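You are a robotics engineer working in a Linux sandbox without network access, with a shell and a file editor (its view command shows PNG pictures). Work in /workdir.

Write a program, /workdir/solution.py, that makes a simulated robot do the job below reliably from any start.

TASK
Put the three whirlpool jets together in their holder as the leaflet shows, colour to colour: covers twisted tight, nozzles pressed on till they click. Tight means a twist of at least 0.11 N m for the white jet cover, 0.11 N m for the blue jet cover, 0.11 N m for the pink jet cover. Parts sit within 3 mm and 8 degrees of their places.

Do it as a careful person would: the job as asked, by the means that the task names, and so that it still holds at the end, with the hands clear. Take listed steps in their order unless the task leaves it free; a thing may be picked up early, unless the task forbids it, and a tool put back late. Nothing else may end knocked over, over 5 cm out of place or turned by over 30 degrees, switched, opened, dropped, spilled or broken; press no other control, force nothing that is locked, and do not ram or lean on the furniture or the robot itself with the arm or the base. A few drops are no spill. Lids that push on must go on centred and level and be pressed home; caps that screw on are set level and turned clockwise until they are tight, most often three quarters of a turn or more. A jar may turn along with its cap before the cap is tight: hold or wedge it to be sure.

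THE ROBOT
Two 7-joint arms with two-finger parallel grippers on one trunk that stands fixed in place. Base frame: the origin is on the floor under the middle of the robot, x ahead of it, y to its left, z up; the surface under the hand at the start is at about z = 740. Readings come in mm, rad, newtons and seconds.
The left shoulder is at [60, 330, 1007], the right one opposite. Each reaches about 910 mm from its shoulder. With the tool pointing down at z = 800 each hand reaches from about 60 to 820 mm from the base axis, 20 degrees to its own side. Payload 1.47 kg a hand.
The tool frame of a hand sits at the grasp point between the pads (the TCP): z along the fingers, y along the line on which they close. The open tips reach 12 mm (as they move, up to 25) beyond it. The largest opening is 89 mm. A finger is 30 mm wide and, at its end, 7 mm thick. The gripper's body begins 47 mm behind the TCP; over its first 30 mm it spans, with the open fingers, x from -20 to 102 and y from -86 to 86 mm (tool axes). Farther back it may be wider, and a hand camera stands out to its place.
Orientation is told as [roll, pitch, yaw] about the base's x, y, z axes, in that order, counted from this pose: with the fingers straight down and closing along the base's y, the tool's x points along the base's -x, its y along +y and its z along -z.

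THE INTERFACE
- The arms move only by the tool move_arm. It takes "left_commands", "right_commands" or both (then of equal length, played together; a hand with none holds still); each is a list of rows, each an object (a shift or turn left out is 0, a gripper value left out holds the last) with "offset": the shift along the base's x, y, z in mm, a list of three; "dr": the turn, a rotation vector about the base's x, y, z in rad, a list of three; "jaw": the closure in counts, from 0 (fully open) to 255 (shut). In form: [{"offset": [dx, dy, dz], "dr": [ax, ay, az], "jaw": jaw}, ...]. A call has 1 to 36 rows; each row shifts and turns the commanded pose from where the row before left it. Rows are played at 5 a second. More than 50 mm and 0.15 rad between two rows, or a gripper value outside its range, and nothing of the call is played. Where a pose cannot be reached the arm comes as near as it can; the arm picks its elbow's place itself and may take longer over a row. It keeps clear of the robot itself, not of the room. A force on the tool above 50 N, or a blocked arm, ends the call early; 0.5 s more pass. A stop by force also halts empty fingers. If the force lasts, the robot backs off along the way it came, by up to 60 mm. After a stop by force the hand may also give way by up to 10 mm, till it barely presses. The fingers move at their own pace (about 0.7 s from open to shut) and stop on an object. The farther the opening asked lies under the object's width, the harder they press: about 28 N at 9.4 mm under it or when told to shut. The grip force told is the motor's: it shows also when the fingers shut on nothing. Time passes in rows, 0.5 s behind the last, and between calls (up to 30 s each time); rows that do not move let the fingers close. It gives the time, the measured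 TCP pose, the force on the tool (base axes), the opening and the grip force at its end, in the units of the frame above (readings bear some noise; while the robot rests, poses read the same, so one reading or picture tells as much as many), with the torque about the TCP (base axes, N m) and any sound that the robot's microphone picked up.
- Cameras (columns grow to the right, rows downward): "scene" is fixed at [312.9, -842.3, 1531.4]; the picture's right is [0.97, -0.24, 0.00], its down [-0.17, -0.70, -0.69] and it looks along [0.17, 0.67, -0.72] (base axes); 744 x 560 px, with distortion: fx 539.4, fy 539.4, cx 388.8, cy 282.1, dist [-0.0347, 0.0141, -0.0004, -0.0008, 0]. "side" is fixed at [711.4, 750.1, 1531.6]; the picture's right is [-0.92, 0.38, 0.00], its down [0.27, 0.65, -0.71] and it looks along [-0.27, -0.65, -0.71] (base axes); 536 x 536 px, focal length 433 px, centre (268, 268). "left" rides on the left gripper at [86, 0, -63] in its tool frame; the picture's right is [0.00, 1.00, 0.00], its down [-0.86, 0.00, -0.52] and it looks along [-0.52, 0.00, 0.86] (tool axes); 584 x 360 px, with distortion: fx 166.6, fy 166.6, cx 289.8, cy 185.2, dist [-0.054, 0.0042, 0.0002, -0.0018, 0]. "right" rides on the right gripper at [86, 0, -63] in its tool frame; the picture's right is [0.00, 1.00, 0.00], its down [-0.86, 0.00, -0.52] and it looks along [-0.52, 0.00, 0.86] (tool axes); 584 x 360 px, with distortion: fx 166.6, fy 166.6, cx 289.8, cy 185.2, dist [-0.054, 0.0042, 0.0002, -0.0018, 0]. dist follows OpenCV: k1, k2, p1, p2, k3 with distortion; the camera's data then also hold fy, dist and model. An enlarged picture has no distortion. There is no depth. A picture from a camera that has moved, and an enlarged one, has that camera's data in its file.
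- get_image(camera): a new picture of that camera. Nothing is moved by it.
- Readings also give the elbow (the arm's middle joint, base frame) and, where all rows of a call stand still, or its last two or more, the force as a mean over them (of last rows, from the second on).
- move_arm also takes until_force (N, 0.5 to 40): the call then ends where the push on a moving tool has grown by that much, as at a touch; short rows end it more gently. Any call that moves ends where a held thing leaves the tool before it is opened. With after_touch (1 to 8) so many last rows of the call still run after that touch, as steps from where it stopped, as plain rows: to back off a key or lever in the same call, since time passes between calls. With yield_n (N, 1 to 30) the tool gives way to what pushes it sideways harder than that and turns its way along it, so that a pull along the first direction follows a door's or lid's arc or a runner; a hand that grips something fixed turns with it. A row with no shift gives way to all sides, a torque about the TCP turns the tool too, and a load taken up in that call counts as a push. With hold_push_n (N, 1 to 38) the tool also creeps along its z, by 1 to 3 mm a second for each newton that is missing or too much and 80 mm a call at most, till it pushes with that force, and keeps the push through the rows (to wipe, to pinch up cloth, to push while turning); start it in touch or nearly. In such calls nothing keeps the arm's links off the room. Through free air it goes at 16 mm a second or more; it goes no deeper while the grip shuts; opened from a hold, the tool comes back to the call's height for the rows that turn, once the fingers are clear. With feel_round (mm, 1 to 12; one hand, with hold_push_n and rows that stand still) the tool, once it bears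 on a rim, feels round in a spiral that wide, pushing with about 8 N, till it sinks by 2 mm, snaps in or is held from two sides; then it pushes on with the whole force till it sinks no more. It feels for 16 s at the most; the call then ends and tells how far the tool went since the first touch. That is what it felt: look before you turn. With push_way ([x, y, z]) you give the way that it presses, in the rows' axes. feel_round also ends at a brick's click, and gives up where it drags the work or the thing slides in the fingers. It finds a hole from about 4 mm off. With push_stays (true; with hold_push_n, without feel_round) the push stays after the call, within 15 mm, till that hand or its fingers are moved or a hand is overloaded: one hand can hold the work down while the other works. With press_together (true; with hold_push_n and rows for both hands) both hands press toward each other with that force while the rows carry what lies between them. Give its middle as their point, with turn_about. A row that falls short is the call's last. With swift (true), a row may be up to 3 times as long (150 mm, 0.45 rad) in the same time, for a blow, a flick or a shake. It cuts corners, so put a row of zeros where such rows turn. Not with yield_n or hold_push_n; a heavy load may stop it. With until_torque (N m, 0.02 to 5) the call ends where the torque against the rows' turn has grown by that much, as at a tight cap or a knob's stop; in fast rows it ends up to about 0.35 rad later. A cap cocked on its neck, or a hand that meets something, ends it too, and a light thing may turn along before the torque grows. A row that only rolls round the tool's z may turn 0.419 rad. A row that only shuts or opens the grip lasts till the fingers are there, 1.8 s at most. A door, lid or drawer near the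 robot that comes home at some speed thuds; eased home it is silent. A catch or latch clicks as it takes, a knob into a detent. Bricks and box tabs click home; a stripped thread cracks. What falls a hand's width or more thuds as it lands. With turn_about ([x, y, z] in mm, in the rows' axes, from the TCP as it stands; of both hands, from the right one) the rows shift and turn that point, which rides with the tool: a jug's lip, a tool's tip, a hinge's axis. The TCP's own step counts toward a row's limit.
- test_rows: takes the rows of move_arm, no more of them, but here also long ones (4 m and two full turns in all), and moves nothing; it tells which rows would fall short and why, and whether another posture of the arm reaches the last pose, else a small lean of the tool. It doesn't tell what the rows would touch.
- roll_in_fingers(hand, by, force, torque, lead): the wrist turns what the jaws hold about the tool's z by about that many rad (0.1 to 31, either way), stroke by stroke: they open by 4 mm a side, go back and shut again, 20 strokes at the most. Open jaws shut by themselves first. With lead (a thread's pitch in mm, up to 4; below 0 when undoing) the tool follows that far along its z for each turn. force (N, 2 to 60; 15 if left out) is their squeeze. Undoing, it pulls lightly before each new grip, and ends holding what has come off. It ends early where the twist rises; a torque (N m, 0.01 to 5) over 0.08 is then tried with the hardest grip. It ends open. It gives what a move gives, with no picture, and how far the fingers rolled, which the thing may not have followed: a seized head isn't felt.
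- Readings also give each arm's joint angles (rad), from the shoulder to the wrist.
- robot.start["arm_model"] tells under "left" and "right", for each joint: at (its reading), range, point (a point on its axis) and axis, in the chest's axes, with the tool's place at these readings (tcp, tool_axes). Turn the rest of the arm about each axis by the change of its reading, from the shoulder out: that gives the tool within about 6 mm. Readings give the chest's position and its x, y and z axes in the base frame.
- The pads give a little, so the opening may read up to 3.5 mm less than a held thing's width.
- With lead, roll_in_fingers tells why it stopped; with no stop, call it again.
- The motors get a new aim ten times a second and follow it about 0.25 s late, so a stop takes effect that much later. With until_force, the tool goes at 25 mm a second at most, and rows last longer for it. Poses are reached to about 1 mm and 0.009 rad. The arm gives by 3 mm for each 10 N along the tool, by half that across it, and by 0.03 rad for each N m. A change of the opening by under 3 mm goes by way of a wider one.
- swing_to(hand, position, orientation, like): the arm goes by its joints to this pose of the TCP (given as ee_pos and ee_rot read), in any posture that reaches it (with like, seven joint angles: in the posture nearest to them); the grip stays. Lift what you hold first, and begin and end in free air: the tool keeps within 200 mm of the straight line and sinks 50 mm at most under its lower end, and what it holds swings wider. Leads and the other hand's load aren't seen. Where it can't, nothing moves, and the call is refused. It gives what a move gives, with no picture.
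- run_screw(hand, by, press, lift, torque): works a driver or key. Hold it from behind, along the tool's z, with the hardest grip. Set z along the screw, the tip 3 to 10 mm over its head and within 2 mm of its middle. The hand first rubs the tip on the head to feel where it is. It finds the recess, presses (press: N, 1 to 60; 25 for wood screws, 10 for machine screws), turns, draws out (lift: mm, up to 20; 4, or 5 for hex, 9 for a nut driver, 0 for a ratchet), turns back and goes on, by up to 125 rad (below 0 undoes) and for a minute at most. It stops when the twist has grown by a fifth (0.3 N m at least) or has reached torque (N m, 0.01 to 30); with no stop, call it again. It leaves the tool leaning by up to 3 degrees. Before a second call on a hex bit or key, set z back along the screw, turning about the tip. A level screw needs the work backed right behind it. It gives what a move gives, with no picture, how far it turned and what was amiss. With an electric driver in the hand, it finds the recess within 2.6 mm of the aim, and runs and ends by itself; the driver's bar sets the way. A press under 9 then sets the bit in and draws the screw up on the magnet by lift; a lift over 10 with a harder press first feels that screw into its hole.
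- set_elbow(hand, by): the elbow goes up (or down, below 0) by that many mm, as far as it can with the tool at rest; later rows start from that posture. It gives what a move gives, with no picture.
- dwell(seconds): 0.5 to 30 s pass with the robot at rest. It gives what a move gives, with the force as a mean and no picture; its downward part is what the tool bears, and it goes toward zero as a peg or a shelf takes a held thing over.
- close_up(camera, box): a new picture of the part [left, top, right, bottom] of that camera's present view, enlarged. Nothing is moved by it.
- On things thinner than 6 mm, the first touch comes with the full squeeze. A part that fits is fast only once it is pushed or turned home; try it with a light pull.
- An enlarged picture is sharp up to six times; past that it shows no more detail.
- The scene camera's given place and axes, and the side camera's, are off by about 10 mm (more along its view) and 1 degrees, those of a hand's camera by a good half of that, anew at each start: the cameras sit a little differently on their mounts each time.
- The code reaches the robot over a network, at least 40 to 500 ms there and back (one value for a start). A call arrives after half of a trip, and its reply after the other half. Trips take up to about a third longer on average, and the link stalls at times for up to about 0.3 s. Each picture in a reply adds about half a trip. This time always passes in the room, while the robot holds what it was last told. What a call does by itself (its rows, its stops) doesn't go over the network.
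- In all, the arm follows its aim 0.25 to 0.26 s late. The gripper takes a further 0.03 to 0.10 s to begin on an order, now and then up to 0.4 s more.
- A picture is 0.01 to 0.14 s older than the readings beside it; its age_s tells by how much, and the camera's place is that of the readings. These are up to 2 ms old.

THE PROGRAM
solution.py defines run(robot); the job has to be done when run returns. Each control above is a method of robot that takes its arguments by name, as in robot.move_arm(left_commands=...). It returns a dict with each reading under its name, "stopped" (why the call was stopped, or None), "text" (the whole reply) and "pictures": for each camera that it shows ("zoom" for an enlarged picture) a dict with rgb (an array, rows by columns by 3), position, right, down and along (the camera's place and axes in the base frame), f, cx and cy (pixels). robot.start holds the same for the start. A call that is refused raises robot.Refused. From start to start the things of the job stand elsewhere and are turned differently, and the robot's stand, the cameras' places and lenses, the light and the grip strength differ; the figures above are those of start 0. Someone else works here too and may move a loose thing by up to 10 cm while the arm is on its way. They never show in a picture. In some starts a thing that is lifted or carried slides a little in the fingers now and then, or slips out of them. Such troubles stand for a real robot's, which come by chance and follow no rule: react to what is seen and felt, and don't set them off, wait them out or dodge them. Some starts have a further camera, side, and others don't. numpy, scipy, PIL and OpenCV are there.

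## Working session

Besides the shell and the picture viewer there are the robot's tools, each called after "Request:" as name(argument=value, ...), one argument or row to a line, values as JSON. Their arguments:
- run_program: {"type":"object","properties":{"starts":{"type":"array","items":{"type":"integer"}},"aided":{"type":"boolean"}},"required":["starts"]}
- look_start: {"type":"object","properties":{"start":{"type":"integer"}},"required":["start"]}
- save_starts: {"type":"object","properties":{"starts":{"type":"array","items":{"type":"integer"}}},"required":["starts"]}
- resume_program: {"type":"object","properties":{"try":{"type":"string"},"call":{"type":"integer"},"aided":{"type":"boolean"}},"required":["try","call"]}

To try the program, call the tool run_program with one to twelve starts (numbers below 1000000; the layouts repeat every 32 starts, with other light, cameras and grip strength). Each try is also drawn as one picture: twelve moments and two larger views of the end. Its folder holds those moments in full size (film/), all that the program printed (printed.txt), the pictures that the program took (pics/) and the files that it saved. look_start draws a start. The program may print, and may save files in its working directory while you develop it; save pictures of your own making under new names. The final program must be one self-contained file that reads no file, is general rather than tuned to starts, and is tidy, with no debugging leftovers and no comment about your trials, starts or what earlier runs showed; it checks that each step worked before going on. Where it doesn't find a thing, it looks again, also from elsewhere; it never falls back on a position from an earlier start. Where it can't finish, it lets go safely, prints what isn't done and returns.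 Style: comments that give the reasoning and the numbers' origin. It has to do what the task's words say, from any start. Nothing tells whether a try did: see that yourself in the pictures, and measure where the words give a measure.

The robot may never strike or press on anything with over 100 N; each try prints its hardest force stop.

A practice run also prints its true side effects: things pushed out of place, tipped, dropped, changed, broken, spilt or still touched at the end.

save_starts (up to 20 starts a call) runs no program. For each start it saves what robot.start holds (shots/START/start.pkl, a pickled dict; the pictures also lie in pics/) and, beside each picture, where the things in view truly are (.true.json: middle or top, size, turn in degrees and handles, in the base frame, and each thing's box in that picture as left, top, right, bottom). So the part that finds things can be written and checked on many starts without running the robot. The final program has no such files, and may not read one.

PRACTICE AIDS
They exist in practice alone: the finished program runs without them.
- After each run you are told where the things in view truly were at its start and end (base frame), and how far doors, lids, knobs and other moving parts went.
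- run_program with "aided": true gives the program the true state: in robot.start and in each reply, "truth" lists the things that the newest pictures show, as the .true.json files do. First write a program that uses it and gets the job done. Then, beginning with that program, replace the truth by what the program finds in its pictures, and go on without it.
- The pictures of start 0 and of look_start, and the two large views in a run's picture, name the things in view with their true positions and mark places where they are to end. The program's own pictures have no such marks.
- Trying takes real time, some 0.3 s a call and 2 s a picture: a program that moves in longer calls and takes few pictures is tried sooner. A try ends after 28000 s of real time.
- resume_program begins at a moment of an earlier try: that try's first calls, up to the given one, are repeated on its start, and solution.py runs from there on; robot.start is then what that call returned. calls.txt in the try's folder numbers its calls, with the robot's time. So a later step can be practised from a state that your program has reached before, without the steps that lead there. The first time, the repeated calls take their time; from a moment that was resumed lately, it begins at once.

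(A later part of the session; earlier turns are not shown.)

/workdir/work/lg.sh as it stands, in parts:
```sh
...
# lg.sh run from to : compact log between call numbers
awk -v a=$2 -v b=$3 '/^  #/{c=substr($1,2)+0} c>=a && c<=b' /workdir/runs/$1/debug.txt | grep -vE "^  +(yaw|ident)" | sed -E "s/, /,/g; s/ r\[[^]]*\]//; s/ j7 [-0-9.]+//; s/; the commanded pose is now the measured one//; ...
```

Request:
run_program(
  starts=[98,106,107,108],
)

```text
start 98: the program ran to its end; ended at 629 s after 436 calls; force stops 0; side effects: none; picture: runs/029_start98/film.png
truly, at the start (base frame, mm): white jet housing middle [693.0, 377.0, 756.0], turned 51.0 degrees; ceramic bush middle [478.0, -15.0, 744.0], turned 96.0 degrees; impeller middle [862.0, 238.0, 752.0], turned -12.0 degrees; blue jet housing middle [470.0, 241.0, 756.0], turned -135.0 degrees; ceramic bush middle [567.0, 213.0, 744.0], turned -142.0 degrees; impeller middle [792.0, -152.0, 752.0], turned -14.0 degrees; pink jet housing middle [711.0, 190.0, 756.0], turned 179.0 degrees; ceramic bush middle [720.0, -97.0, 744.0], turned -78.0 degrees; impeller middle [732.0, -6.0, 752.0], turned 126.0 degrees; white jet cover middle [775.0, -394.0, 756.0], turned -44.0 degrees; white nozzle middle [763.0, -90.0, 749.0], turned 129.0 degrees; white nozzle middle [725.0, -176.0, 749.0], turned -24.0 degrees; blue jet cover middle [505.0, -533.0, 756.0], turned 27.0 degrees; blue nozzle middle [682.0, -168.0, 749.0], turned 25.0 degrees; blue nozzle middle [772.0, -278.0, 749.0], turned 53.0 degrees; pink jet cover middle [432.0, -204.0, 756.0], turned -103.0 degrees
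truly, at the end (base frame, mm): white jet housing middle [596.0, 75.0, 764.0], turned -90.0 degrees; ceramic bush middle [566.0, -292.0, 744.0], turned -67.0 degrees; impeller middle [862.0, 238.0, 752.0], turned -12.0 degrees; blue jet housing middle [596.0, -50.0, 764.0], turned -90.0 degrees; impeller middle [792.0, -152.0, 752.0], turned -14.0 degrees; pink jet housing middle [596.0, -176.0, 764.0], turned -90.0 degrees; ceramic bush middle [720.0, -97.0, 744.0], turned -78.0 degrees; impeller middle [732.0, -6.0, 752.0], turned 126.0 degrees; white jet cover middle [775.0, -394.0, 756.0], turned -44.0 degrees; white nozzle middle [763.0, -90.0, 749.0], turned 129.0 degrees; white nozzle middle [725.0, -176.0, 749.0], turned -24.0 degrees; blue jet cover middle [505.0, -533.0, 756.0], turned 27.0 degrees; blue nozzle middle [682.0, -168.0, 749.0], turned 25.0 degrees; blue nozzle middle [772.0, -278.0, 749.0], turned 53.0 degrees; pink jet cover middle [432.0, -204.0, 756.0], turned -103.0 degrees; pink nozzle middle [456.0, -91.0, 749.0], turned 5.0 degrees
215 s: the housing touched before it was down on the table.
255 s: the housing has shifted in the fingers.
test drop bush [393. 307. 740.]
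396 s: test drop.
test drop bush [ 722. -340.  740.]
494 s: test drop.
539 s: the right hand did not get through: it fell short.
544 s: the right hand did not get through: it fell short.
548 s: the right hand did not get through: it fell short.
554 s: the right hand did not get through: it fell short.
558 s: the right hand did not get through: it fell short.
563 s: the right hand did not get through: it fell short.
567 s: the right hand did not get through: it fell short.
572 s: the right hand did not get through: it fell short.
576 s: the right hand did not get through: it fell short.
580 s: the right hand did not get through: it fell short.
585 s: the right hand did not get through: it fell short.
589 s: the right hand did not get through: it fell short.
593 s: the right hand did not get through: it fell short.
629 s: the right hand did not get through: it fell short.
Not done: the bush could not be put on its seat. Not in place: bush of jet 1, bush of jet 2, impeller of jet 3, impeller of jet 1, impeller of jet 2, cover of jet 3, cover of jet 1, cover of jet 2, nozzle of jet 3, nozzle of jet 3, nozzle of jet 1, nozzle of jet 1, nozzle of jet 2, nozzle of jet 2.

start 106: the program ran to its end; ended at 2366 s after 1245 calls; force stops 0; side effects: none; picture: runs/029_start106/film.png
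truly, at the start (base frame, mm): white jet housing middle [376.0, 357.0, 756.0], turned -66.0 degrees; ceramic bush middle [674.0, -115.0, 744.0], turned -161.0 degrees; impeller middle [782.0, 244.0, 752.0], turned 10.0 degrees; blue jet housing middle [502.0, 207.0, 756.0], turned 54.0 degrees; ceramic bush middle [759.0, -255.0, 744.0], turned -151.0 degrees; impeller middle [736.0, -28.0, 752.0], turned 97.0 degrees; pink jet housing middle [650.0, 269.0, 756.0], turned 14.0 degrees; ceramic bush middle [410.0, -9.0, 744.0], turned -72.0 degrees; impeller middle [722.0, 101.0, 752.0], turned -170.0 degrees; white jet cover middle [662.0, -369.0, 756.0], turned 38.0 degrees; white nozzle middle [448.0, -343.0, 749.0], turned 141.0 degrees; white nozzle middle [415.0, -88.0, 749.0], turned -4.0 degrees; blue jet cover middle [601.0, -570.0, 756.0], turned 47.0 degrees; blue nozzle middle [421.0, -135.0, 749.0], turned 150.0 degrees; blue nozzle middle [437.0, -239.0, 749.0], turned -76.0 degrees; pink jet cover middle [333.0, -472.0, 756.0], turned 101.0 degrees
truly, at the end (base frame, mm): white jet housing middle [546.0, 25.0, 764.0], turned -90.0 degrees; ceramic bush middle [550.0, -225.0, 756.0], turned -158.0 degrees; impeller middle [550.0, -225.0, 772.0], turned -9.0 degrees; blue jet housing middle [546.0, -101.0, 764.0], turned -90.0 degrees; ceramic bush middle [551.0, -101.0, 756.0], turned -151.0 degrees; impeller middle [551.0, -101.0, 772.0], turned 70.0 degrees; pink jet housing middle [546.0, -225.0, 764.0], turned -90.0 degrees; ceramic bush middle [551.0, 25.0, 756.0], turned -52.0 degrees; impeller middle [551.0, 25.0, 772.0], turned -149.0 degrees; white jet cover middle [551.0, 25.0, 784.0], turned -89.0 degrees; white nozzle middle [551.0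, -9.0, 789.0], turned -28.0 degrees; white nozzle middle [550.0, 59.0, 789.0], turned -88.0 degrees; blue jet cover middle [550.0, -101.0, 784.0], turned 91.0 degrees; blue nozzle middle [551.0, -135.0, 789.0], turned 163.0 degrees; blue nozzle middle [550.0, -67.0, 789.0], turned -150.0 degrees; pink jet cover middle [550.0, -225.0, 784.0], turned 90.0 degrees
417 s: the fingers closed to 0 mm, which is not the bush.
test drop bush [ 411. -134.  740.]
521 s: test drop.
test drop impeller [ 412. -175.  740.]
761 s: test drop.
test drop nozzle [ 642. -338.  740.]
1002 s: test drop.
test drop nozzle [ 702. -391.  740.]
1088 s: test drop.
test drop nozzle [ 433. -379.  740.]
1290 s: test drop.
1365 s: swing_to was refused: it found no way there; nothing moved.
test drop nozzle [ 409. -167.  740.]
1466 s: test drop.
1482 s: the nozzle is not seen where it was.
test drop nozzle [389.  71. 740.]
1689 s: test drop.
2106 s: the left hand did not get through: it fell short.
2112 s: the left hand did not get through: it fell short.
test drop nozzle [666. 222. 740.]
2179 s: test drop.
All three jets are put together.

start 107: the program ran to its end; ended at 1338 s after 840 calls; force stops 0; side effects: none; picture: runs/029_start107/film.png
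truly, at the start (base frame, mm): white jet housing middle [458.0, 391.0, 756.0], turned -79.0 degrees; ceramic bush middle [446.0, -44.0, 744.0], turned 166.0 degrees; impeller middle [695.0, 187.0, 752.0], turned -155.0 degrees; blue jet housing middle [540.0, 242.0, 756.0], turned 69.0 degrees; ceramic bush middle [707.0, -36.0, 744.0], turned -102.0 degrees; impeller middle [747.0, 299.0, 752.0], turned 95.0 degrees; pink jet housing middle [628.0, 396.0, 756.0], turned -131.0 degrees; ceramic bush middle [331.0, 55.0, 744.0], turned -6.0 degrees; impeller middle [740.0, 92.0, 752.0], turned 150.0 degrees; white jet cover middle [623.0, -332.0, 756.0], turned -59.0 degrees; white nozzle middle [765.0, -105.0, 749.0], turned 139.0 degrees; white nozzle middle [649.0, -168.0, 749.0], turned -81.0 degrees; blue jet cover middle [592.0, -524.0, 756.0], turned -144.0 degrees; blue nozzle middle [414.0, -91.0, 749.0], turned 47.0 degrees; blue nozzle middle [370.0, -40.0, 749.0], turned -140.0 degrees; pink jet cover middle [374.0, -319.0, 756.0], turned 39.0 degrees
truly, at the end (base frame, mm): white jet housing middle [546.0, 74.0, 764.0], turned -90.0 degrees; ceramic bush middle [551.0, -175.0, 756.0], turned 111.0 degrees; impeller middle [551.0, 75.0, 772.0], turned -174.0 degrees; blue jet housing middle [546.0, -50.0, 764.0], turned -90.0 degrees; ceramic bush middle [550.0, -50.0, 756.0], turned -104.0 degrees; impeller middle [551.0, -175.0, 772.0], turned 53.0 degrees; pink jet housing middle [546.0, -175.0, 764.0], turned -90.0 degrees; ceramic bush middle [550.0, 74.0, 756.0], turned 14.0 degrees; impeller middle [551.0, -50.0, 772.0], turned 173.0 degrees; white jet cover middle [551.0, 74.0, 784.0], turned 90.0 degrees; white nozzle middle [551.0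, 40.0, 789.0], turned -46.0 degrees; white nozzle middle [550.0, 108.0, 789.0], turned 71.0 degrees; blue jet cover middle [551.0, -50.0, 784.0], turned -90.0 degrees; blue nozzle middle [551.0, -84.0, 789.0], turned -129.0 degrees; blue nozzle middle [551.0, -16.0, 789.0], turned 132.0 degrees; pink jet cover middle [551.0, -175.0, 784.0], turned -90.0 degrees
test drop bush [ 389. -248.  740.]
364 s: test drop.
test drop impeller [638. 221. 740.]
488 s: test drop.
test drop nozzle [387.   5. 740.]
900 s: test drop.
test drop nozzle [ 531. -315.  740.]
1032 s: test drop.
test drop nozzle [ 627. -346.  740.]
1206 s: test drop.
All three jets are put together.

start 108: the program ran to its end; ended at 2187 s after 1073 calls; force stops 0; side effects: none; picture: runs/029_start108/film.png
truly, at the start (base frame, mm): white jet housing middle [357.0, 324.0, 756.0], turned 25.0 degrees; ceramic bush middle [382.0, 108.0, 744.0], turned -107.0 degrees; impeller middle [713.0, -57.0, 752.0], turned -51.0 degrees; blue jet housing middle [529.0, 308.0, 756.0], turned 76.0 degrees; ceramic bush middle [509.0, -249.0, 744.0], turned 149.0 degrees; impeller middle [685.0, 81.0, 752.0], turned -172.0 degrees; pink jet housing middle [693.0, 409.0, 756.0], turned 142.0 degrees; ceramic bush middle [677.0, 197.0, 744.0], turned -2.0 degrees; impeller middle [751.0, 271.0, 752.0], turned 52.0 degrees; white jet cover middle [623.0, -288.0, 756.0], turned -85.0 degrees; white nozzle middle [689.0, 22.0, 749.0], turned 130.0 degrees; white nozzle middle [771.0, 195.0, 749.0], turned -162.0 degrees; blue jet cover middle [559.0, -425.0, 756.0], turned 92.0 degrees; blue nozzle middle [819.0, -210.0, 749.0], turned -163.0 degrees; blue nozzle middle [711.0, -203.0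, 749.0], turned -63.0 degrees; pink jet cover middle [389.0, -215.0, 756.0], turned -50.0 degrees
truly, at the end (base frame, mm): white jet housing middle [546.0, 124.0, 764.0], turned -90.0 degrees; impeller middle [550.0, 0.0, 772.0], turned -51.0 degrees; blue jet housing middle [546.0, 0.0, 764.0], turned -90.0 degrees; ceramic bush middle [551.0, -125.0, 756.0], turned 169.0 degrees; impeller middle [550.0, 124.0, 772.0], turned -172.0 degrees; pink jet housing middle [546.0, -125.0, 764.0], turned -89.0 degrees; ceramic bush middle [550.0, 0.0, 756.0], turned -153.0 degrees; impeller middle [551.0, -125.0, 772.0], turned 112.0 degrees; white jet cover middle [550.0, 124.0, 784.0], turned 90.0 degrees; white nozzle middle [550.0, 158.0, 789.0], turned 75.0 degrees; white nozzle middle [550.0, 90.0, 789.0], turned -165.0 degrees; blue jet cover middle [550.0, 0.0, 784.0], turned 91.0 degrees; blue nozzle middle [551.0, -34.0, 789.0], turned -51.0 degrees; blue nozzle middle [550.0, 34.0, 789.0], turned 37.0 degrees; pink jet cover middle [551.0, -125.0, 784.0], turned -89.0 degrees; pink nozzle middle [551.0, -159.0, 789.0], turned -91.0 degrees
test drop bush [592. 373. 740.]
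381 s: test drop.
test drop bush [ 552. -376.  740.]
458 s: test drop.
test drop bush [702. 389. 740.]
574 s: test drop.
test drop impeller [ 633. -286.  740.]
857 s: test drop.
test drop nozzle [540. 362. 740.]
1484 s: test drop.
test drop nozzle [527. 247. 740.]
1588 s: test drop.
test drop nozzle [428.  -2. 740.]
1669 s: test drop.
test drop nozzle [ 637. -285.  740.]
1794 s: test drop.
test drop nozzle [ 417. -381.  740.]
2063 s: test drop.
All three jets are put together.
```

```bash
cd /workdir; f() { awk -v a=$2 -v b=$3 '/^  #/{c=substr($1,2)+0} c>=a && c<=b' runs/$1/debug.txt | grep -vE "yaw (cover|hous)|  fallen|ident|'seconds'| pic " | sed -E "s/, /,/g; s/; the commanded pose is now the measured one//; s/ F\[[^]]*\] M[-0-9.]+//; s/(right|left) hand out of reach,approached as far as the arm can: row [0-9]+//" | cut -c1-230; }; grep -n "DROP" runs/029_start98/debug.txt; f 029_start98 325 380; echo ...; f 029_start98 405 440
```

```text
439:DROP bush [393.23, 307.38, 740.0]
526:DROP bush [722.08, -340.05, 740.0]
  #325 t448 l n10  p[414.7,322.4,806.5] r[0.002,0.003,0.264] gap 88.9/0 j7 -2.80 
SEE bush 0.895 moved [0.18,-0.1,0.0] yaw 0.0 ring None None
  #328 t451 l n2  p[415.1,322.7,806.6] r[0.002,0.003,0.262] gap 29.4/0 j7 -2.80 
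  #329 t454 l n9 {'until_force': 8.0} p[415.6,323.6,775.2] r[0.002,0.003,0.262] gap 29.4/0 j7 -2.90 
  #330 t455 l n3  p[414.0,323.3,775.3] r[-0.003,-0.003,0.262] gap 29.4/0 j7 -2.90 
  #331 t457 l n7 {'until_force': 8.0} p[414.3,323.0,766.4] r[-0.003,-0.003,0.262] gap 29.4/0 j7 -2.93 
  #332 t458 l n1  p[414.3,323.0,766.4] r[-0.003,-0.003,0.262] gap 15.6/21 j7 -2.93 
HELD [0.28,0.24,26.7] gap 15.6
  #333 t459 l n4  p[414.1,322.9,775.1] r[-0.003,-0.003,0.262] gap 15.6/21 j7 -2.90 
REST [467.98,176.01,739.73] lean/tilt/fall 0.0 0.004 0.0
  #334 t460 l n2  p[414.2,322.8,777.5] r[-0.003,-0.003,0.262] gap 15.6/21 j7 -2.88 
  #335 t463 l n9  p[468.0,176.4,780.5] r[-0.002,-0.002,0.426] gap 15.6/21 j7 -2.50 
  #336 t466 l n13 {'until_force': 4.0} p[468.0,175.8,766.2] r[-0.002,-0.002,0.426] gap 15.6/21 j7 -2.52 stopped in row 11 (left hand): the force on the tool changed by as much as was asked; the commanded pose now lies on the row's
SET [467.82,175.66,739.5] -0.233
  #337 t467 l n1  p[468.0,175.8,766.2] r[-0.002,-0.002,0.426] gap 25.7/0 j7 -2.52 
  #338 t469 l n7  p[468.0,176.7,806.9] r[-0.002,-0.003,0.426] gap 25.7/0 j7 -2.45 
FOUND bush None [467.82,175.66,739.7] 9.397 0.0 True
GRASP right bush [467.82,175.66,739.7] yaw/tip 0.426 [0.0,-0.0,0.0] wound 0.466 stretch 573.579 cost 1.612 gap 30.0 False
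  #339 t472 l n11  p[339.8,429.7,960.1] r[0.002,-0.002,0.805] gap 89.1/0 j7 -2.30 
  #340 t476 r n18  p[467.4,176.2,806.1] r[0.003,-0.002,0.431] gap 88.6/0 j7 -2.54 
SEE bush 0.914 moved [-1.39,-0.61,0.0] yaw 0.0 ring None None
  #343 t479 r n3  p[465.9,175.5,806.2] r[0.003,-0.004,0.168] gap 30.1/0 j7 -2.30 
  #344 t481 r n9 {'until_force': 8.0} p[466.4,175.7,773.7] r[0.003,-0.004,0.169] gap 30.1/0 j7 -2.29 
  #345 t483 r n7 {'until_force': 8.0} p[466.6,176.2,764.9] r[0.003,-0.004,0.169] gap 30.1/0 j7 -2.29 
  #346 t484 r n1  p[466.6,176.1,765.2] r[0.003,-0.002,0.169] gap 15.1/22 j7 -2.29 
HELD [0.47,-1.19,26.0] gap 15.1
  #347 t486 r n4  p[466.4,175.9,773.4] r[0.003,-0.004,0.169] gap 15.1/21 j7 -2.29 
  #348 t487 r n5  p[466.8,176.0,822.9] r[0.003,-0.004,0.169] gap 15.1/21 j7 -2.30 
  #349 t493 r n25  p[661.6,-348.3,811.8] r[0.005,-0.301,-0.866] gap 15.1/21 j7 -2.04 
  #350 t494 r n4  p[761.2,-333.8,811.8] r[0.0,-0.304,-0.863] gap 28.4/0 j7 -2.10 
DROP bush [722.08,-340.05,740.0]
TROUBLE test drop
  #351 t496 r n1  p[761.0,-334.0,811.4] r[0.0,-0.304,-0.863] gap 0.0/15 j7 -2.10 
  #352 t496 r n1  p[761.0,-334.0,811.4] r[0.0,-0.304,-0.864] gap 10.1/0 j7 -2.10 
  #353 t499 r n9  p[761.6,-334.5,857.1] r[0.0,-0.304,-0.864] gap 10.1/0 j7 -2.12 
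  #354 t501 r n8  p[720.9,-334.5,930.4] r[0.005,0.0,-0.358] gap 88.7/0 j7 -2.77 
  #362 t507 r n5  p[705.7,-395.7,855.1] r[0.0,0.0,-0.454] gap 88.7/0 j7 -2.77 
  #365 t510 r n4  p[745.8,-347.3,855.4] r[0.004,0.0,-0.379] gap 88.7/0 j7 -2.77 
  #368 t512 r n5  p[734.9,-452.0,856.4] r[0.002,0.0,-0.527] gap 88.7/0 j7 -2.80 
HUNT bush [716.0,-396.0,755.0] 21.394 0.91
FOUND bush None [720.02,-394.13,743.0] -3.821 0.637 True
HUNT bush [716.0,-396.0,755.0] 21.394 0.492
GRASP right bush [720.02,-394.13,743.0] yaw/tip -2.899 [0.19,-0.78,0.0] wound 2.793 stretch 441.342 cost 20.772 gap 30.0 True
  #371 t526 r n25  p[703.4,-399.4,808.9] r[-0.002,0.799,-2.902] gap 30.6/0 j7 -2.41 
  #372 t527 r n2  p[703.2,-399.3,808.6] r[-0.003,0.799,-2.902] gap 30.6/0 j7 -2.41 
  #373 t529 r n9 {'until_force': 8.0} p[703.0,-398.4,777.0] r[-0.002,0.799,-2.902] gap 30.6/0 j7 -2.53 
  #374 t531 r n7 {'until_force': 8.0} p[703.6,-399.8,768.3] r[-0.002,0.799,-2.902] gap 30.6/0 j7 -2.55 
  #375 t532 r n1  p[703.6,-399.9,768.7] r[-0.002,0.801,-2.902] gap 15.4/21 j7 -2.55 
HELD [-6.07,-1.55,30.05] gap 15.4
  #376 t534 r n4  p[703.2,-399.9,777.4] r[-0.004,0.799,-2.903] gap 15.4/21 j7 -2.52 
REST [659.99,-304.0,738.91] lean/tilt/fall -0.16 0.002 0.0
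  #377 t535 r n3  p[703.3,-399.0,797.2] r[-0.004,0.799,-2.903] gap 15.4/21 j7 -2.44 
  #378 t538 r n8  p[660.8,-304.7,794.5] r[0.004,0.164,-2.752] gap 15.4/21 j7 -3.05 
  #379 t539 r n17  p[646.3,-305.0,806.6] r[0.023,0.147,-2.635] gap 15.4/21 j7 -3.06  (row 2: joint 7 at its end (1 is at the shoulder); short by 19.0 mm and 0.14 rad)
  #380 t539 r n28  p[644.3,-305.1,808.6] r[0.023,0.147,-2.62] gap 15.4/21 j7 -3.06  (row 1: joint 7 at its end (1 is at the shoulder); short by 7.0 mm and 0.052 rad)
TROUBLE the right hand did not get through: it fell short
...
  #405 t568 r n1  p[599.4,-298.9,928.3] r[0.087,0.152,-2.435] gap 15.4/21 j7 -3.06 
  #406 t570 r n9  p[598.2,-298.9,937.8] r[0.087,0.152,-2.435] gap 15.4/21 j7 -3.07  (row 5: joint 6,7 at its end (1 is at the shoulder); short by 9.0 mm and 0.0 rad)
REST [595.99,-304.0,738.91] lean/tilt/fall -0.16 0.002 0.0
  #407 t571 r n15  p[596.3,-298.3,937.7] r[0.094,0.155,-2.428] gap 15.4/21 j7 -3.06  (row 1: joint 6,7 at its end (1 is at the shoulder); short by 10.0 mm and 0.105 rad)
  #408 t572 r n17  p[593.0,-297.7,937.5] r[0.093,0.153,-2.411] gap 15.4/21 j7 -3.06  (row 1: joint 6,7 at its end (1 is at the shoulder); short by 7.0 mm and 0.087 rad)
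TROUBLE the right hand did not get through: it fell short
  #409 t572 r n1  p[593.1,-297.8,937.4] r[0.093,0.153,-2.411] gap 15.4/21 j7 -3.06 
  #410 t574 r n9  p[591.7,-297.0,947.6] r[0.093,0.153,-2.411] gap 15.4/21 j7 -3.07  (row 5: joint 6,7 at its end (1 is at the shoulder); short by 9.0 mm and 0.0 rad)
REST [595.99,-304.0,738.91] lean/tilt/fall -0.16 0.002 0.0
  #411 t575 r n15  p[588.8,-296.9,947.4] r[0.101,0.159,-2.4] gap 15.4/21 j7 -3.06  (row 1: joint 6,7 at its end (1 is at the shoulder); short by 9.0 mm and 0.105 rad)
  #412 t576 r n16  p[586.1,-296.4,947.3] r[0.105,0.15,-2.391] gap 15.4/21 j7 -3.06  (row 1: joint 6,7 at its end (1 is at the shoulder); short by 7.0 mm and 0.087 rad)
TROUBLE the right hand did not get through: it fell short
  #413 t577 r n1  p[586.2,-296.3,947.2] r[0.105,0.15,-2.391] gap 15.4/21 j7 -3.06 
  #414 t578 r n9  p[585.5,-295.7,956.5] r[0.105,0.15,-2.391] gap 15.4/21 j7 -3.06  (row 5: joint 6,7 at its end (1 is at the shoulder); short by 9.0 mm and 0.0 rad)
REST [595.99,-304.01,738.91] lean/tilt/fall -0.16 0.002 0.0
  #415 t580 r n15  p[582.9,-294.8,956.3] r[0.114,0.154,-2.381] gap 15.4/20 j7 -3.05  (row 1: joint 6,7 at its end (1 is at the shoulder); short by 8.0 mm and 0.105 rad)
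  #416 t580 r n15  p[580.9,-294.2,956.1] r[0.114,0.154,-2.372] gap 15.4/21 j7 -3.06  (row 1: joint 6,7 at its end (1 is at the shoulder); short by 7.0 mm and 0.105 rad)
TROUBLE the right hand did not get through: it fell short
  #417 t581 r n1  p[581.0,-294.2,956.0] r[0.114,0.154,-2.372] gap 15.4/21 j7 -3.06 
  #418 t583 r n9  p[579.0,-293.7,965.4] r[0.114,0.154,-2.372] gap 15.4/21 j7 -3.06  (row 5: joint 6,7 at its end (1 is at the shoulder); short by 10.0 mm and 0.0 rad)
REST [595.99,-304.01,738.91] lean/tilt/fall -0.16 0.002 0.0
  #419 t584 r n15  p[577.2,-292.9,965.3] r[0.122,0.157,-2.362] gap 15.4/21 j7 -3.06  (row 1: joint 6,7 at its end (1 is at the shoulder); short by 8.0 mm and 0.105 rad)
  #420 t585 r n14  p[574.6,-292.2,965.1] r[0.122,0.157,-2.353] gap 15.4/21 j7 -3.06  (row 1: joint 6,7 at its end (1 is at the shoulder); short by 8.0 mm and 0.105 rad)
TROUBLE the right hand did not get through: it fell short
  #421 t586 r n1  p[574.7,-292.2,965.1] r[0.12,0.157,-2.353] gap 15.4/21 j7 -3.06 
  #422 t587 r n9  p[573.1,-291.7,974.1] r[0.129,0.163,-2.351] gap 15.4/21 j7 -3.06  (row 5: joint 6,7 at its end (1 is at the shoulder); short by 10.0 mm and 0.0 rad)
REST [595.99,-304.01,738.91] lean/tilt/fall -0.16 0.002 0.0
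  #423 t588 r n15  p[571.4,-291.4,974.3] r[0.129,0.162,-2.344] gap 14.7/21 j7 -3.06  (row 1: joint 6,7 at its end (1 is at the shoulder); short by 7.0 mm and 0.105 rad)
  #424 t589 r n14  p[568.8,-290.8,973.2] r[0.133,0.154,-2.333] gap 14.7/21 j7 -3.06  (row 1: joint 6,7 at its end (1 is at the shoulder); short by 7.0 mm and 0.105 rad)
TROUBLE the right hand did not get through: it fell short
Traceback (most recent call last):
  File "solution.py",line 2194,in run
    job.work()
    ~~~~~~~~^^
  File "solution.py",line 2158,in work
    self.fill(self.seats[0])
    ~~~~~~~~~^^^^^^^^^^^^^^^
  File "solution.py",line 2112,in fill
    raise GiveUp(f'the {seat.shape.name} could not be put on its seat')
<run_path>.GiveUp: the bush could not be put on its seat

  #425 t590 r n1  p[568.9,-290.7,973.4] r[0.133,0.154,-2.333] gap 14.7/21 j7 -3.06 
  #426 t591 r n9  p[567.1,-290.2,982.2] r[0.14,0.157,-2.333] gap 14.7/21 j7 -3.06  (row 5: joint 6,7 at its end (1 is at the shoulder); short by 10.0 mm and 0.0 rad)
REST [595.99,-304.01,738.91] lean/tilt/fall -0.16 0.002 0.0
  #427 t593 r n15  p[565.4,-289.7,982.0] r[0.14,0.157,-2.325] gap 14.7/21 j7 -3.06  (row 1: joint 6,7 at its end (1 is at the shoulder); short by 7.0 mm and 0.105 rad)
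  #428 t593 r n13  p[562.3,-289.5,981.3] r[0.14,0.157,-2.316] gap 14.7/21 j7 -3.06  (row 1: joint 6,7 at its end (1 is at the shoulder); short by 7.0 mm and 0.105 rad)
TROUBLE the right hand did not get through: it fell short
  #429 t601 r n36 {'until_force': 4.0} p[563.0,-288.9,927.6] r[0.14,0.155,-2.316] gap 14.7/21 j7 -3.02 
  #430 t609 r n36 {'until_force': 4.0} p[562.8,-289.0,873.6] r[0.14,0.155,-2.316] gap 14.7/21 j7 -2.97 
  #431 t617 r n36 {'until_force': 4.0} p[563.0,-288.7,819.0] r[0.14,0.157,-2.316] gap 14.7/21 j7 -2.92 
  #432 t624 r n36 {'until_force': 4.0} p[562.3,-288.8,771.5] r[0.14,0.155,-2.316] gap 14.7/21 j7 -2.87 stopped in row 34 (right hand): the force on the tool changed by as much as was asked; the commanded pose now lies on the row's
  #433 t625 r n1  p[562.2,-288.8,771.5] r[0.14,0.155,-2.316] gap 24.1/0 j7 -2.87 
  #434 t627 r n7  p[562.6,-288.7,812.9] r[0.14,0.157,-2.316] gap 24.1/0 j7 -2.91 
  #435 t628 r n14  p[546.4,-286.6,834.3] r[0.152,0.115,-2.14] gap 24.4/0 j7 -3.06  (row 2: joint 6,7 at its end (1 is at the shoulder); short by 8.0 mm and 0.07 rad)
  #436 t629 r n19  p[545.5,-286.9,835.4] r[0.153,0.112,-2.133] gap 24.0/0 j7 -3.06  (row 1: joint 7 at its end (1 is at the shoulder); short by 8.0 mm and 0.052 rad)
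TROUBLE the right hand did not get through: it fell short
```

```bash
cd /workdir; grep -B5 -A4 -E "TROUBLE (the left hand did|swing_to)" runs/029_start106/debug.txt | grep -vE "yaw (cover|hous)|  fallen|ident|'seconds'| pic " | sed -E "s/, /,/g; s/; the commanded pose is now the measured one//; s/ F\[[^]]*\] M[-0-9.]+//; s/(right|left) hand out of reach,approached as far as the arm can: row [0-9]+//" | cut -c1-230; echo; grep -B16 -A3 "TROUBLE the housing touched" runs/029_start98/debug.txt | sed -E "s/, /,/g; s/; the commanded pose is now the measured one//" | cut -c1-200
```

```text
  #757 t1361 r n21 {'until_force': 4.0} p[393.3,-310.0,767.5] r[0.003,0.904,-2.533] gap 18.2/25 j7 -2.90 stopped in row 19 (right hand): the force on the tool changed by as much as was asked; the commanded pose now lies on the row
SET [398.37,-306.58,745.58] 0.832
  #758 t1362 r n1  p[393.2,-309.9,767.4] r[0.003,0.904,-2.533] gap 28.9/0 j7 -2.90 
  #759 t1364 r n7  p[393.4,-309.2,806.5] r[0.005,0.903,-2.533] gap 28.9/0 j7 -2.83 
  #760 t1365 r n2  p[393.7,-309.2,831.3] r[0.003,0.904,-2.533] gap 28.9/0 j7 -2.73 
TROUBLE swing_to was refused: it found no way there; nothing moved
  #761 t1367 r n1  p[393.8,-309.3,831.2] r[0.003,0.904,-2.533] gap 38.8/0 j7 -2.73 
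  #762 t1369 r n9  p[393.6,-309.8,876.6] r[0.003,0.903,-2.533] gap 38.8/0 j7 -2.28 
  #763 t1375 r n25  p[394.2,-307.8,929.3] r[0.005,0.0,-0.29] gap 88.8/0 j7 -2.76 
--
  #1107 t2100 l n4  p[208.5,342.8,780.2] r[-0.001,-0.33,-2.7] gap 19.0/25 j7 0.05 
REST [369.25,112.7,744.15] lean/tilt/fall -0.9 0.33 1.369
  #1108 t2101 l n2  p[209.6,342.2,785.9] r[-0.001,-0.328,-2.7] gap 19.0/25 j7 0.05 
  #1109 t2104 l n16  p[250.0,276.9,787.8] r[0.172,-0.001,-2.902] gap 19.0/25 j7 1.04  (row 5: the arm would meet the robot's body; short by 18.0 mm and 0.087 rad)
  #1110 t2106 l n21  p[250.0,277.4,787.8] r[0.172,-0.001,-2.902] gap 19.0/25 j7 1.04  (row 1: the arm would meet the robot's body; short by 10.0 mm and 0.052 rad)
TROUBLE the left hand did not get through: it fell short
  #1111 t2106 l n1  p[250.0,277.3,787.8] r[0.172,-0.001,-2.902] gap 19.0/25 j7 1.04 
  #1112 t2109 l n9  p[251.5,277.3,833.4] r[0.172,-0.001,-2.902] gap 19.0/25 j7 1.03 
REST [369.18,112.27,744.15] lean/tilt/fall -0.9 0.33 1.369
  #1113 t2111 l n11  p[282.5,232.3,822.7] r[0.183,0.253,-2.977] gap 19.0/25 j7 1.31  (row 3: joint 4 at its end (1 is at the shoulder); short by 10.0 mm and 0.052 rad)
  #1114 t2112 l n16  p[288.2,223.7,820.9] r[0.18,0.29,-2.986] gap 19.0/25 j7 1.37  (row 2: the arm would meet the robot's body; short by 9.0 mm and 0.052 rad)
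TROUBLE the left hand did not get through: it fell short
  #1115 t2113 l n1  p[288.2,223.6,821.0] r[0.18,0.29,-2.986] gap 19.0/25 j7 1.37 
  #1116 t2115 l n9  p[287.4,224.2,867.0] r[0.18,0.29,-2.986] gap 19.0/25 j7 1.36 
REST [401.17,64.25,744.15] lean/tilt/fall -0.9 0.33 1.369
  #1117 t2118 l n10  p[383.5,66.5,793.9] r[0.0,0.895,3.051] gap 18.2/25 j7 2.24 

  #178 t198 l n6  p[711.0,186.1,806.3] r[0.0,-0.002,0.779] F[0.56,0.15,-0.03] M0.03 gap 88.8/0 j7 -2.12 
  #179 t199 r n0 {'seconds': 0.5} p[337.7,-429.6,961.2] r[-0.002,-0.002,-0.796] F[0.4,0.0,0.2] M0.01 gap 88.7/0 j7 -2.40 
  #180 pic close_up
   yaw housing 0.366
SEE housing 0.98 moved [0.31,-0.14,0.0] yaw 0.0 ring 0 0
  #181 t201 l n2  p[711.6,185.5,806.4] r[0.002,-0.002,0.779] F[-0.3,-0.5,-0.6] M0.02 gap 19.8/0 j7 -2.12 
  #182 t202 l n6 {'until_force': 8.0} p[710.5,185.3,788.3] r[0.002,-0.002,0.779] F[-0.5,0.6,0.0] M-0.01 gap 19.8/0 j7 -2.11 
  #183 t204 l n7 {'until_force': 8.0} p[710.6,185.2,778.9] r[0.002,-0.002,0.779] F[-0.5,-0.2,0.0] M0.01 gap 19.8/0 j7 -2.11 
  #184 t206 l n1  p[710.6,185.2,778.8] r[0.002,-0.002,0.779] F[0.05,-0.02,0.01] M-0.02 gap 5.8/20 j7 -2.11 
HELD [-0.56,-0.2,39.21] gap 5.8
  #185 t207 l n4  p[710.7,185.0,788.0] r[0.002,-0.002,0.779] F[0.3,0.2,-0.3] M-0.01 gap 5.8/21 j7 -2.11 
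REST [419.98,79.96,739.82] lean/tilt/fall 0.0 0.003 0.0
  #186 t209 l n5  p[710.7,185.6,832.5] r[0.002,-0.002,0.779] F[-0.9,0.6,-0.1] M0.0 gap 5.8/20 j7 -2.11 
  #187 t213 l n18  p[419.9,80.1,793.6] r[0.0,0.0,0.389] F[0.5,0.7,-1.1] M0.01 gap 5.8/20 j7 -2.08 
  #188 t215 l n13 {'until_force': 4.0} p[420.2,79.9,790.0] r[-0.002,0.0,0.389] F[0.9,0.2,-0.4] M-0.03 gap 5.8/20 j7 -2.08 stopped in row 5 (left hand): the force on the tool changed by as much as was 
SET [420.75,80.04,750.79] 10.975
TROUBLE the housing touched before it was down on the table
  #189 t216 l n1  p[420.2,79.9,790.0] r[-0.002,0.0,0.389] F[0.06,0.2,0.06] M0.01 gap 5.8/20 j7 -2.08 
  #190 t218 l n9  p[419.6,80.3,834.7] r[0.0,0.0,0.389] F[0.3,0.2,-1.3] M0.02 gap 5.8/20 j7 -2.11 
REST [355.97,-48.03,739.82] lean/tilt/fall 0.0 0.003 0.0
```

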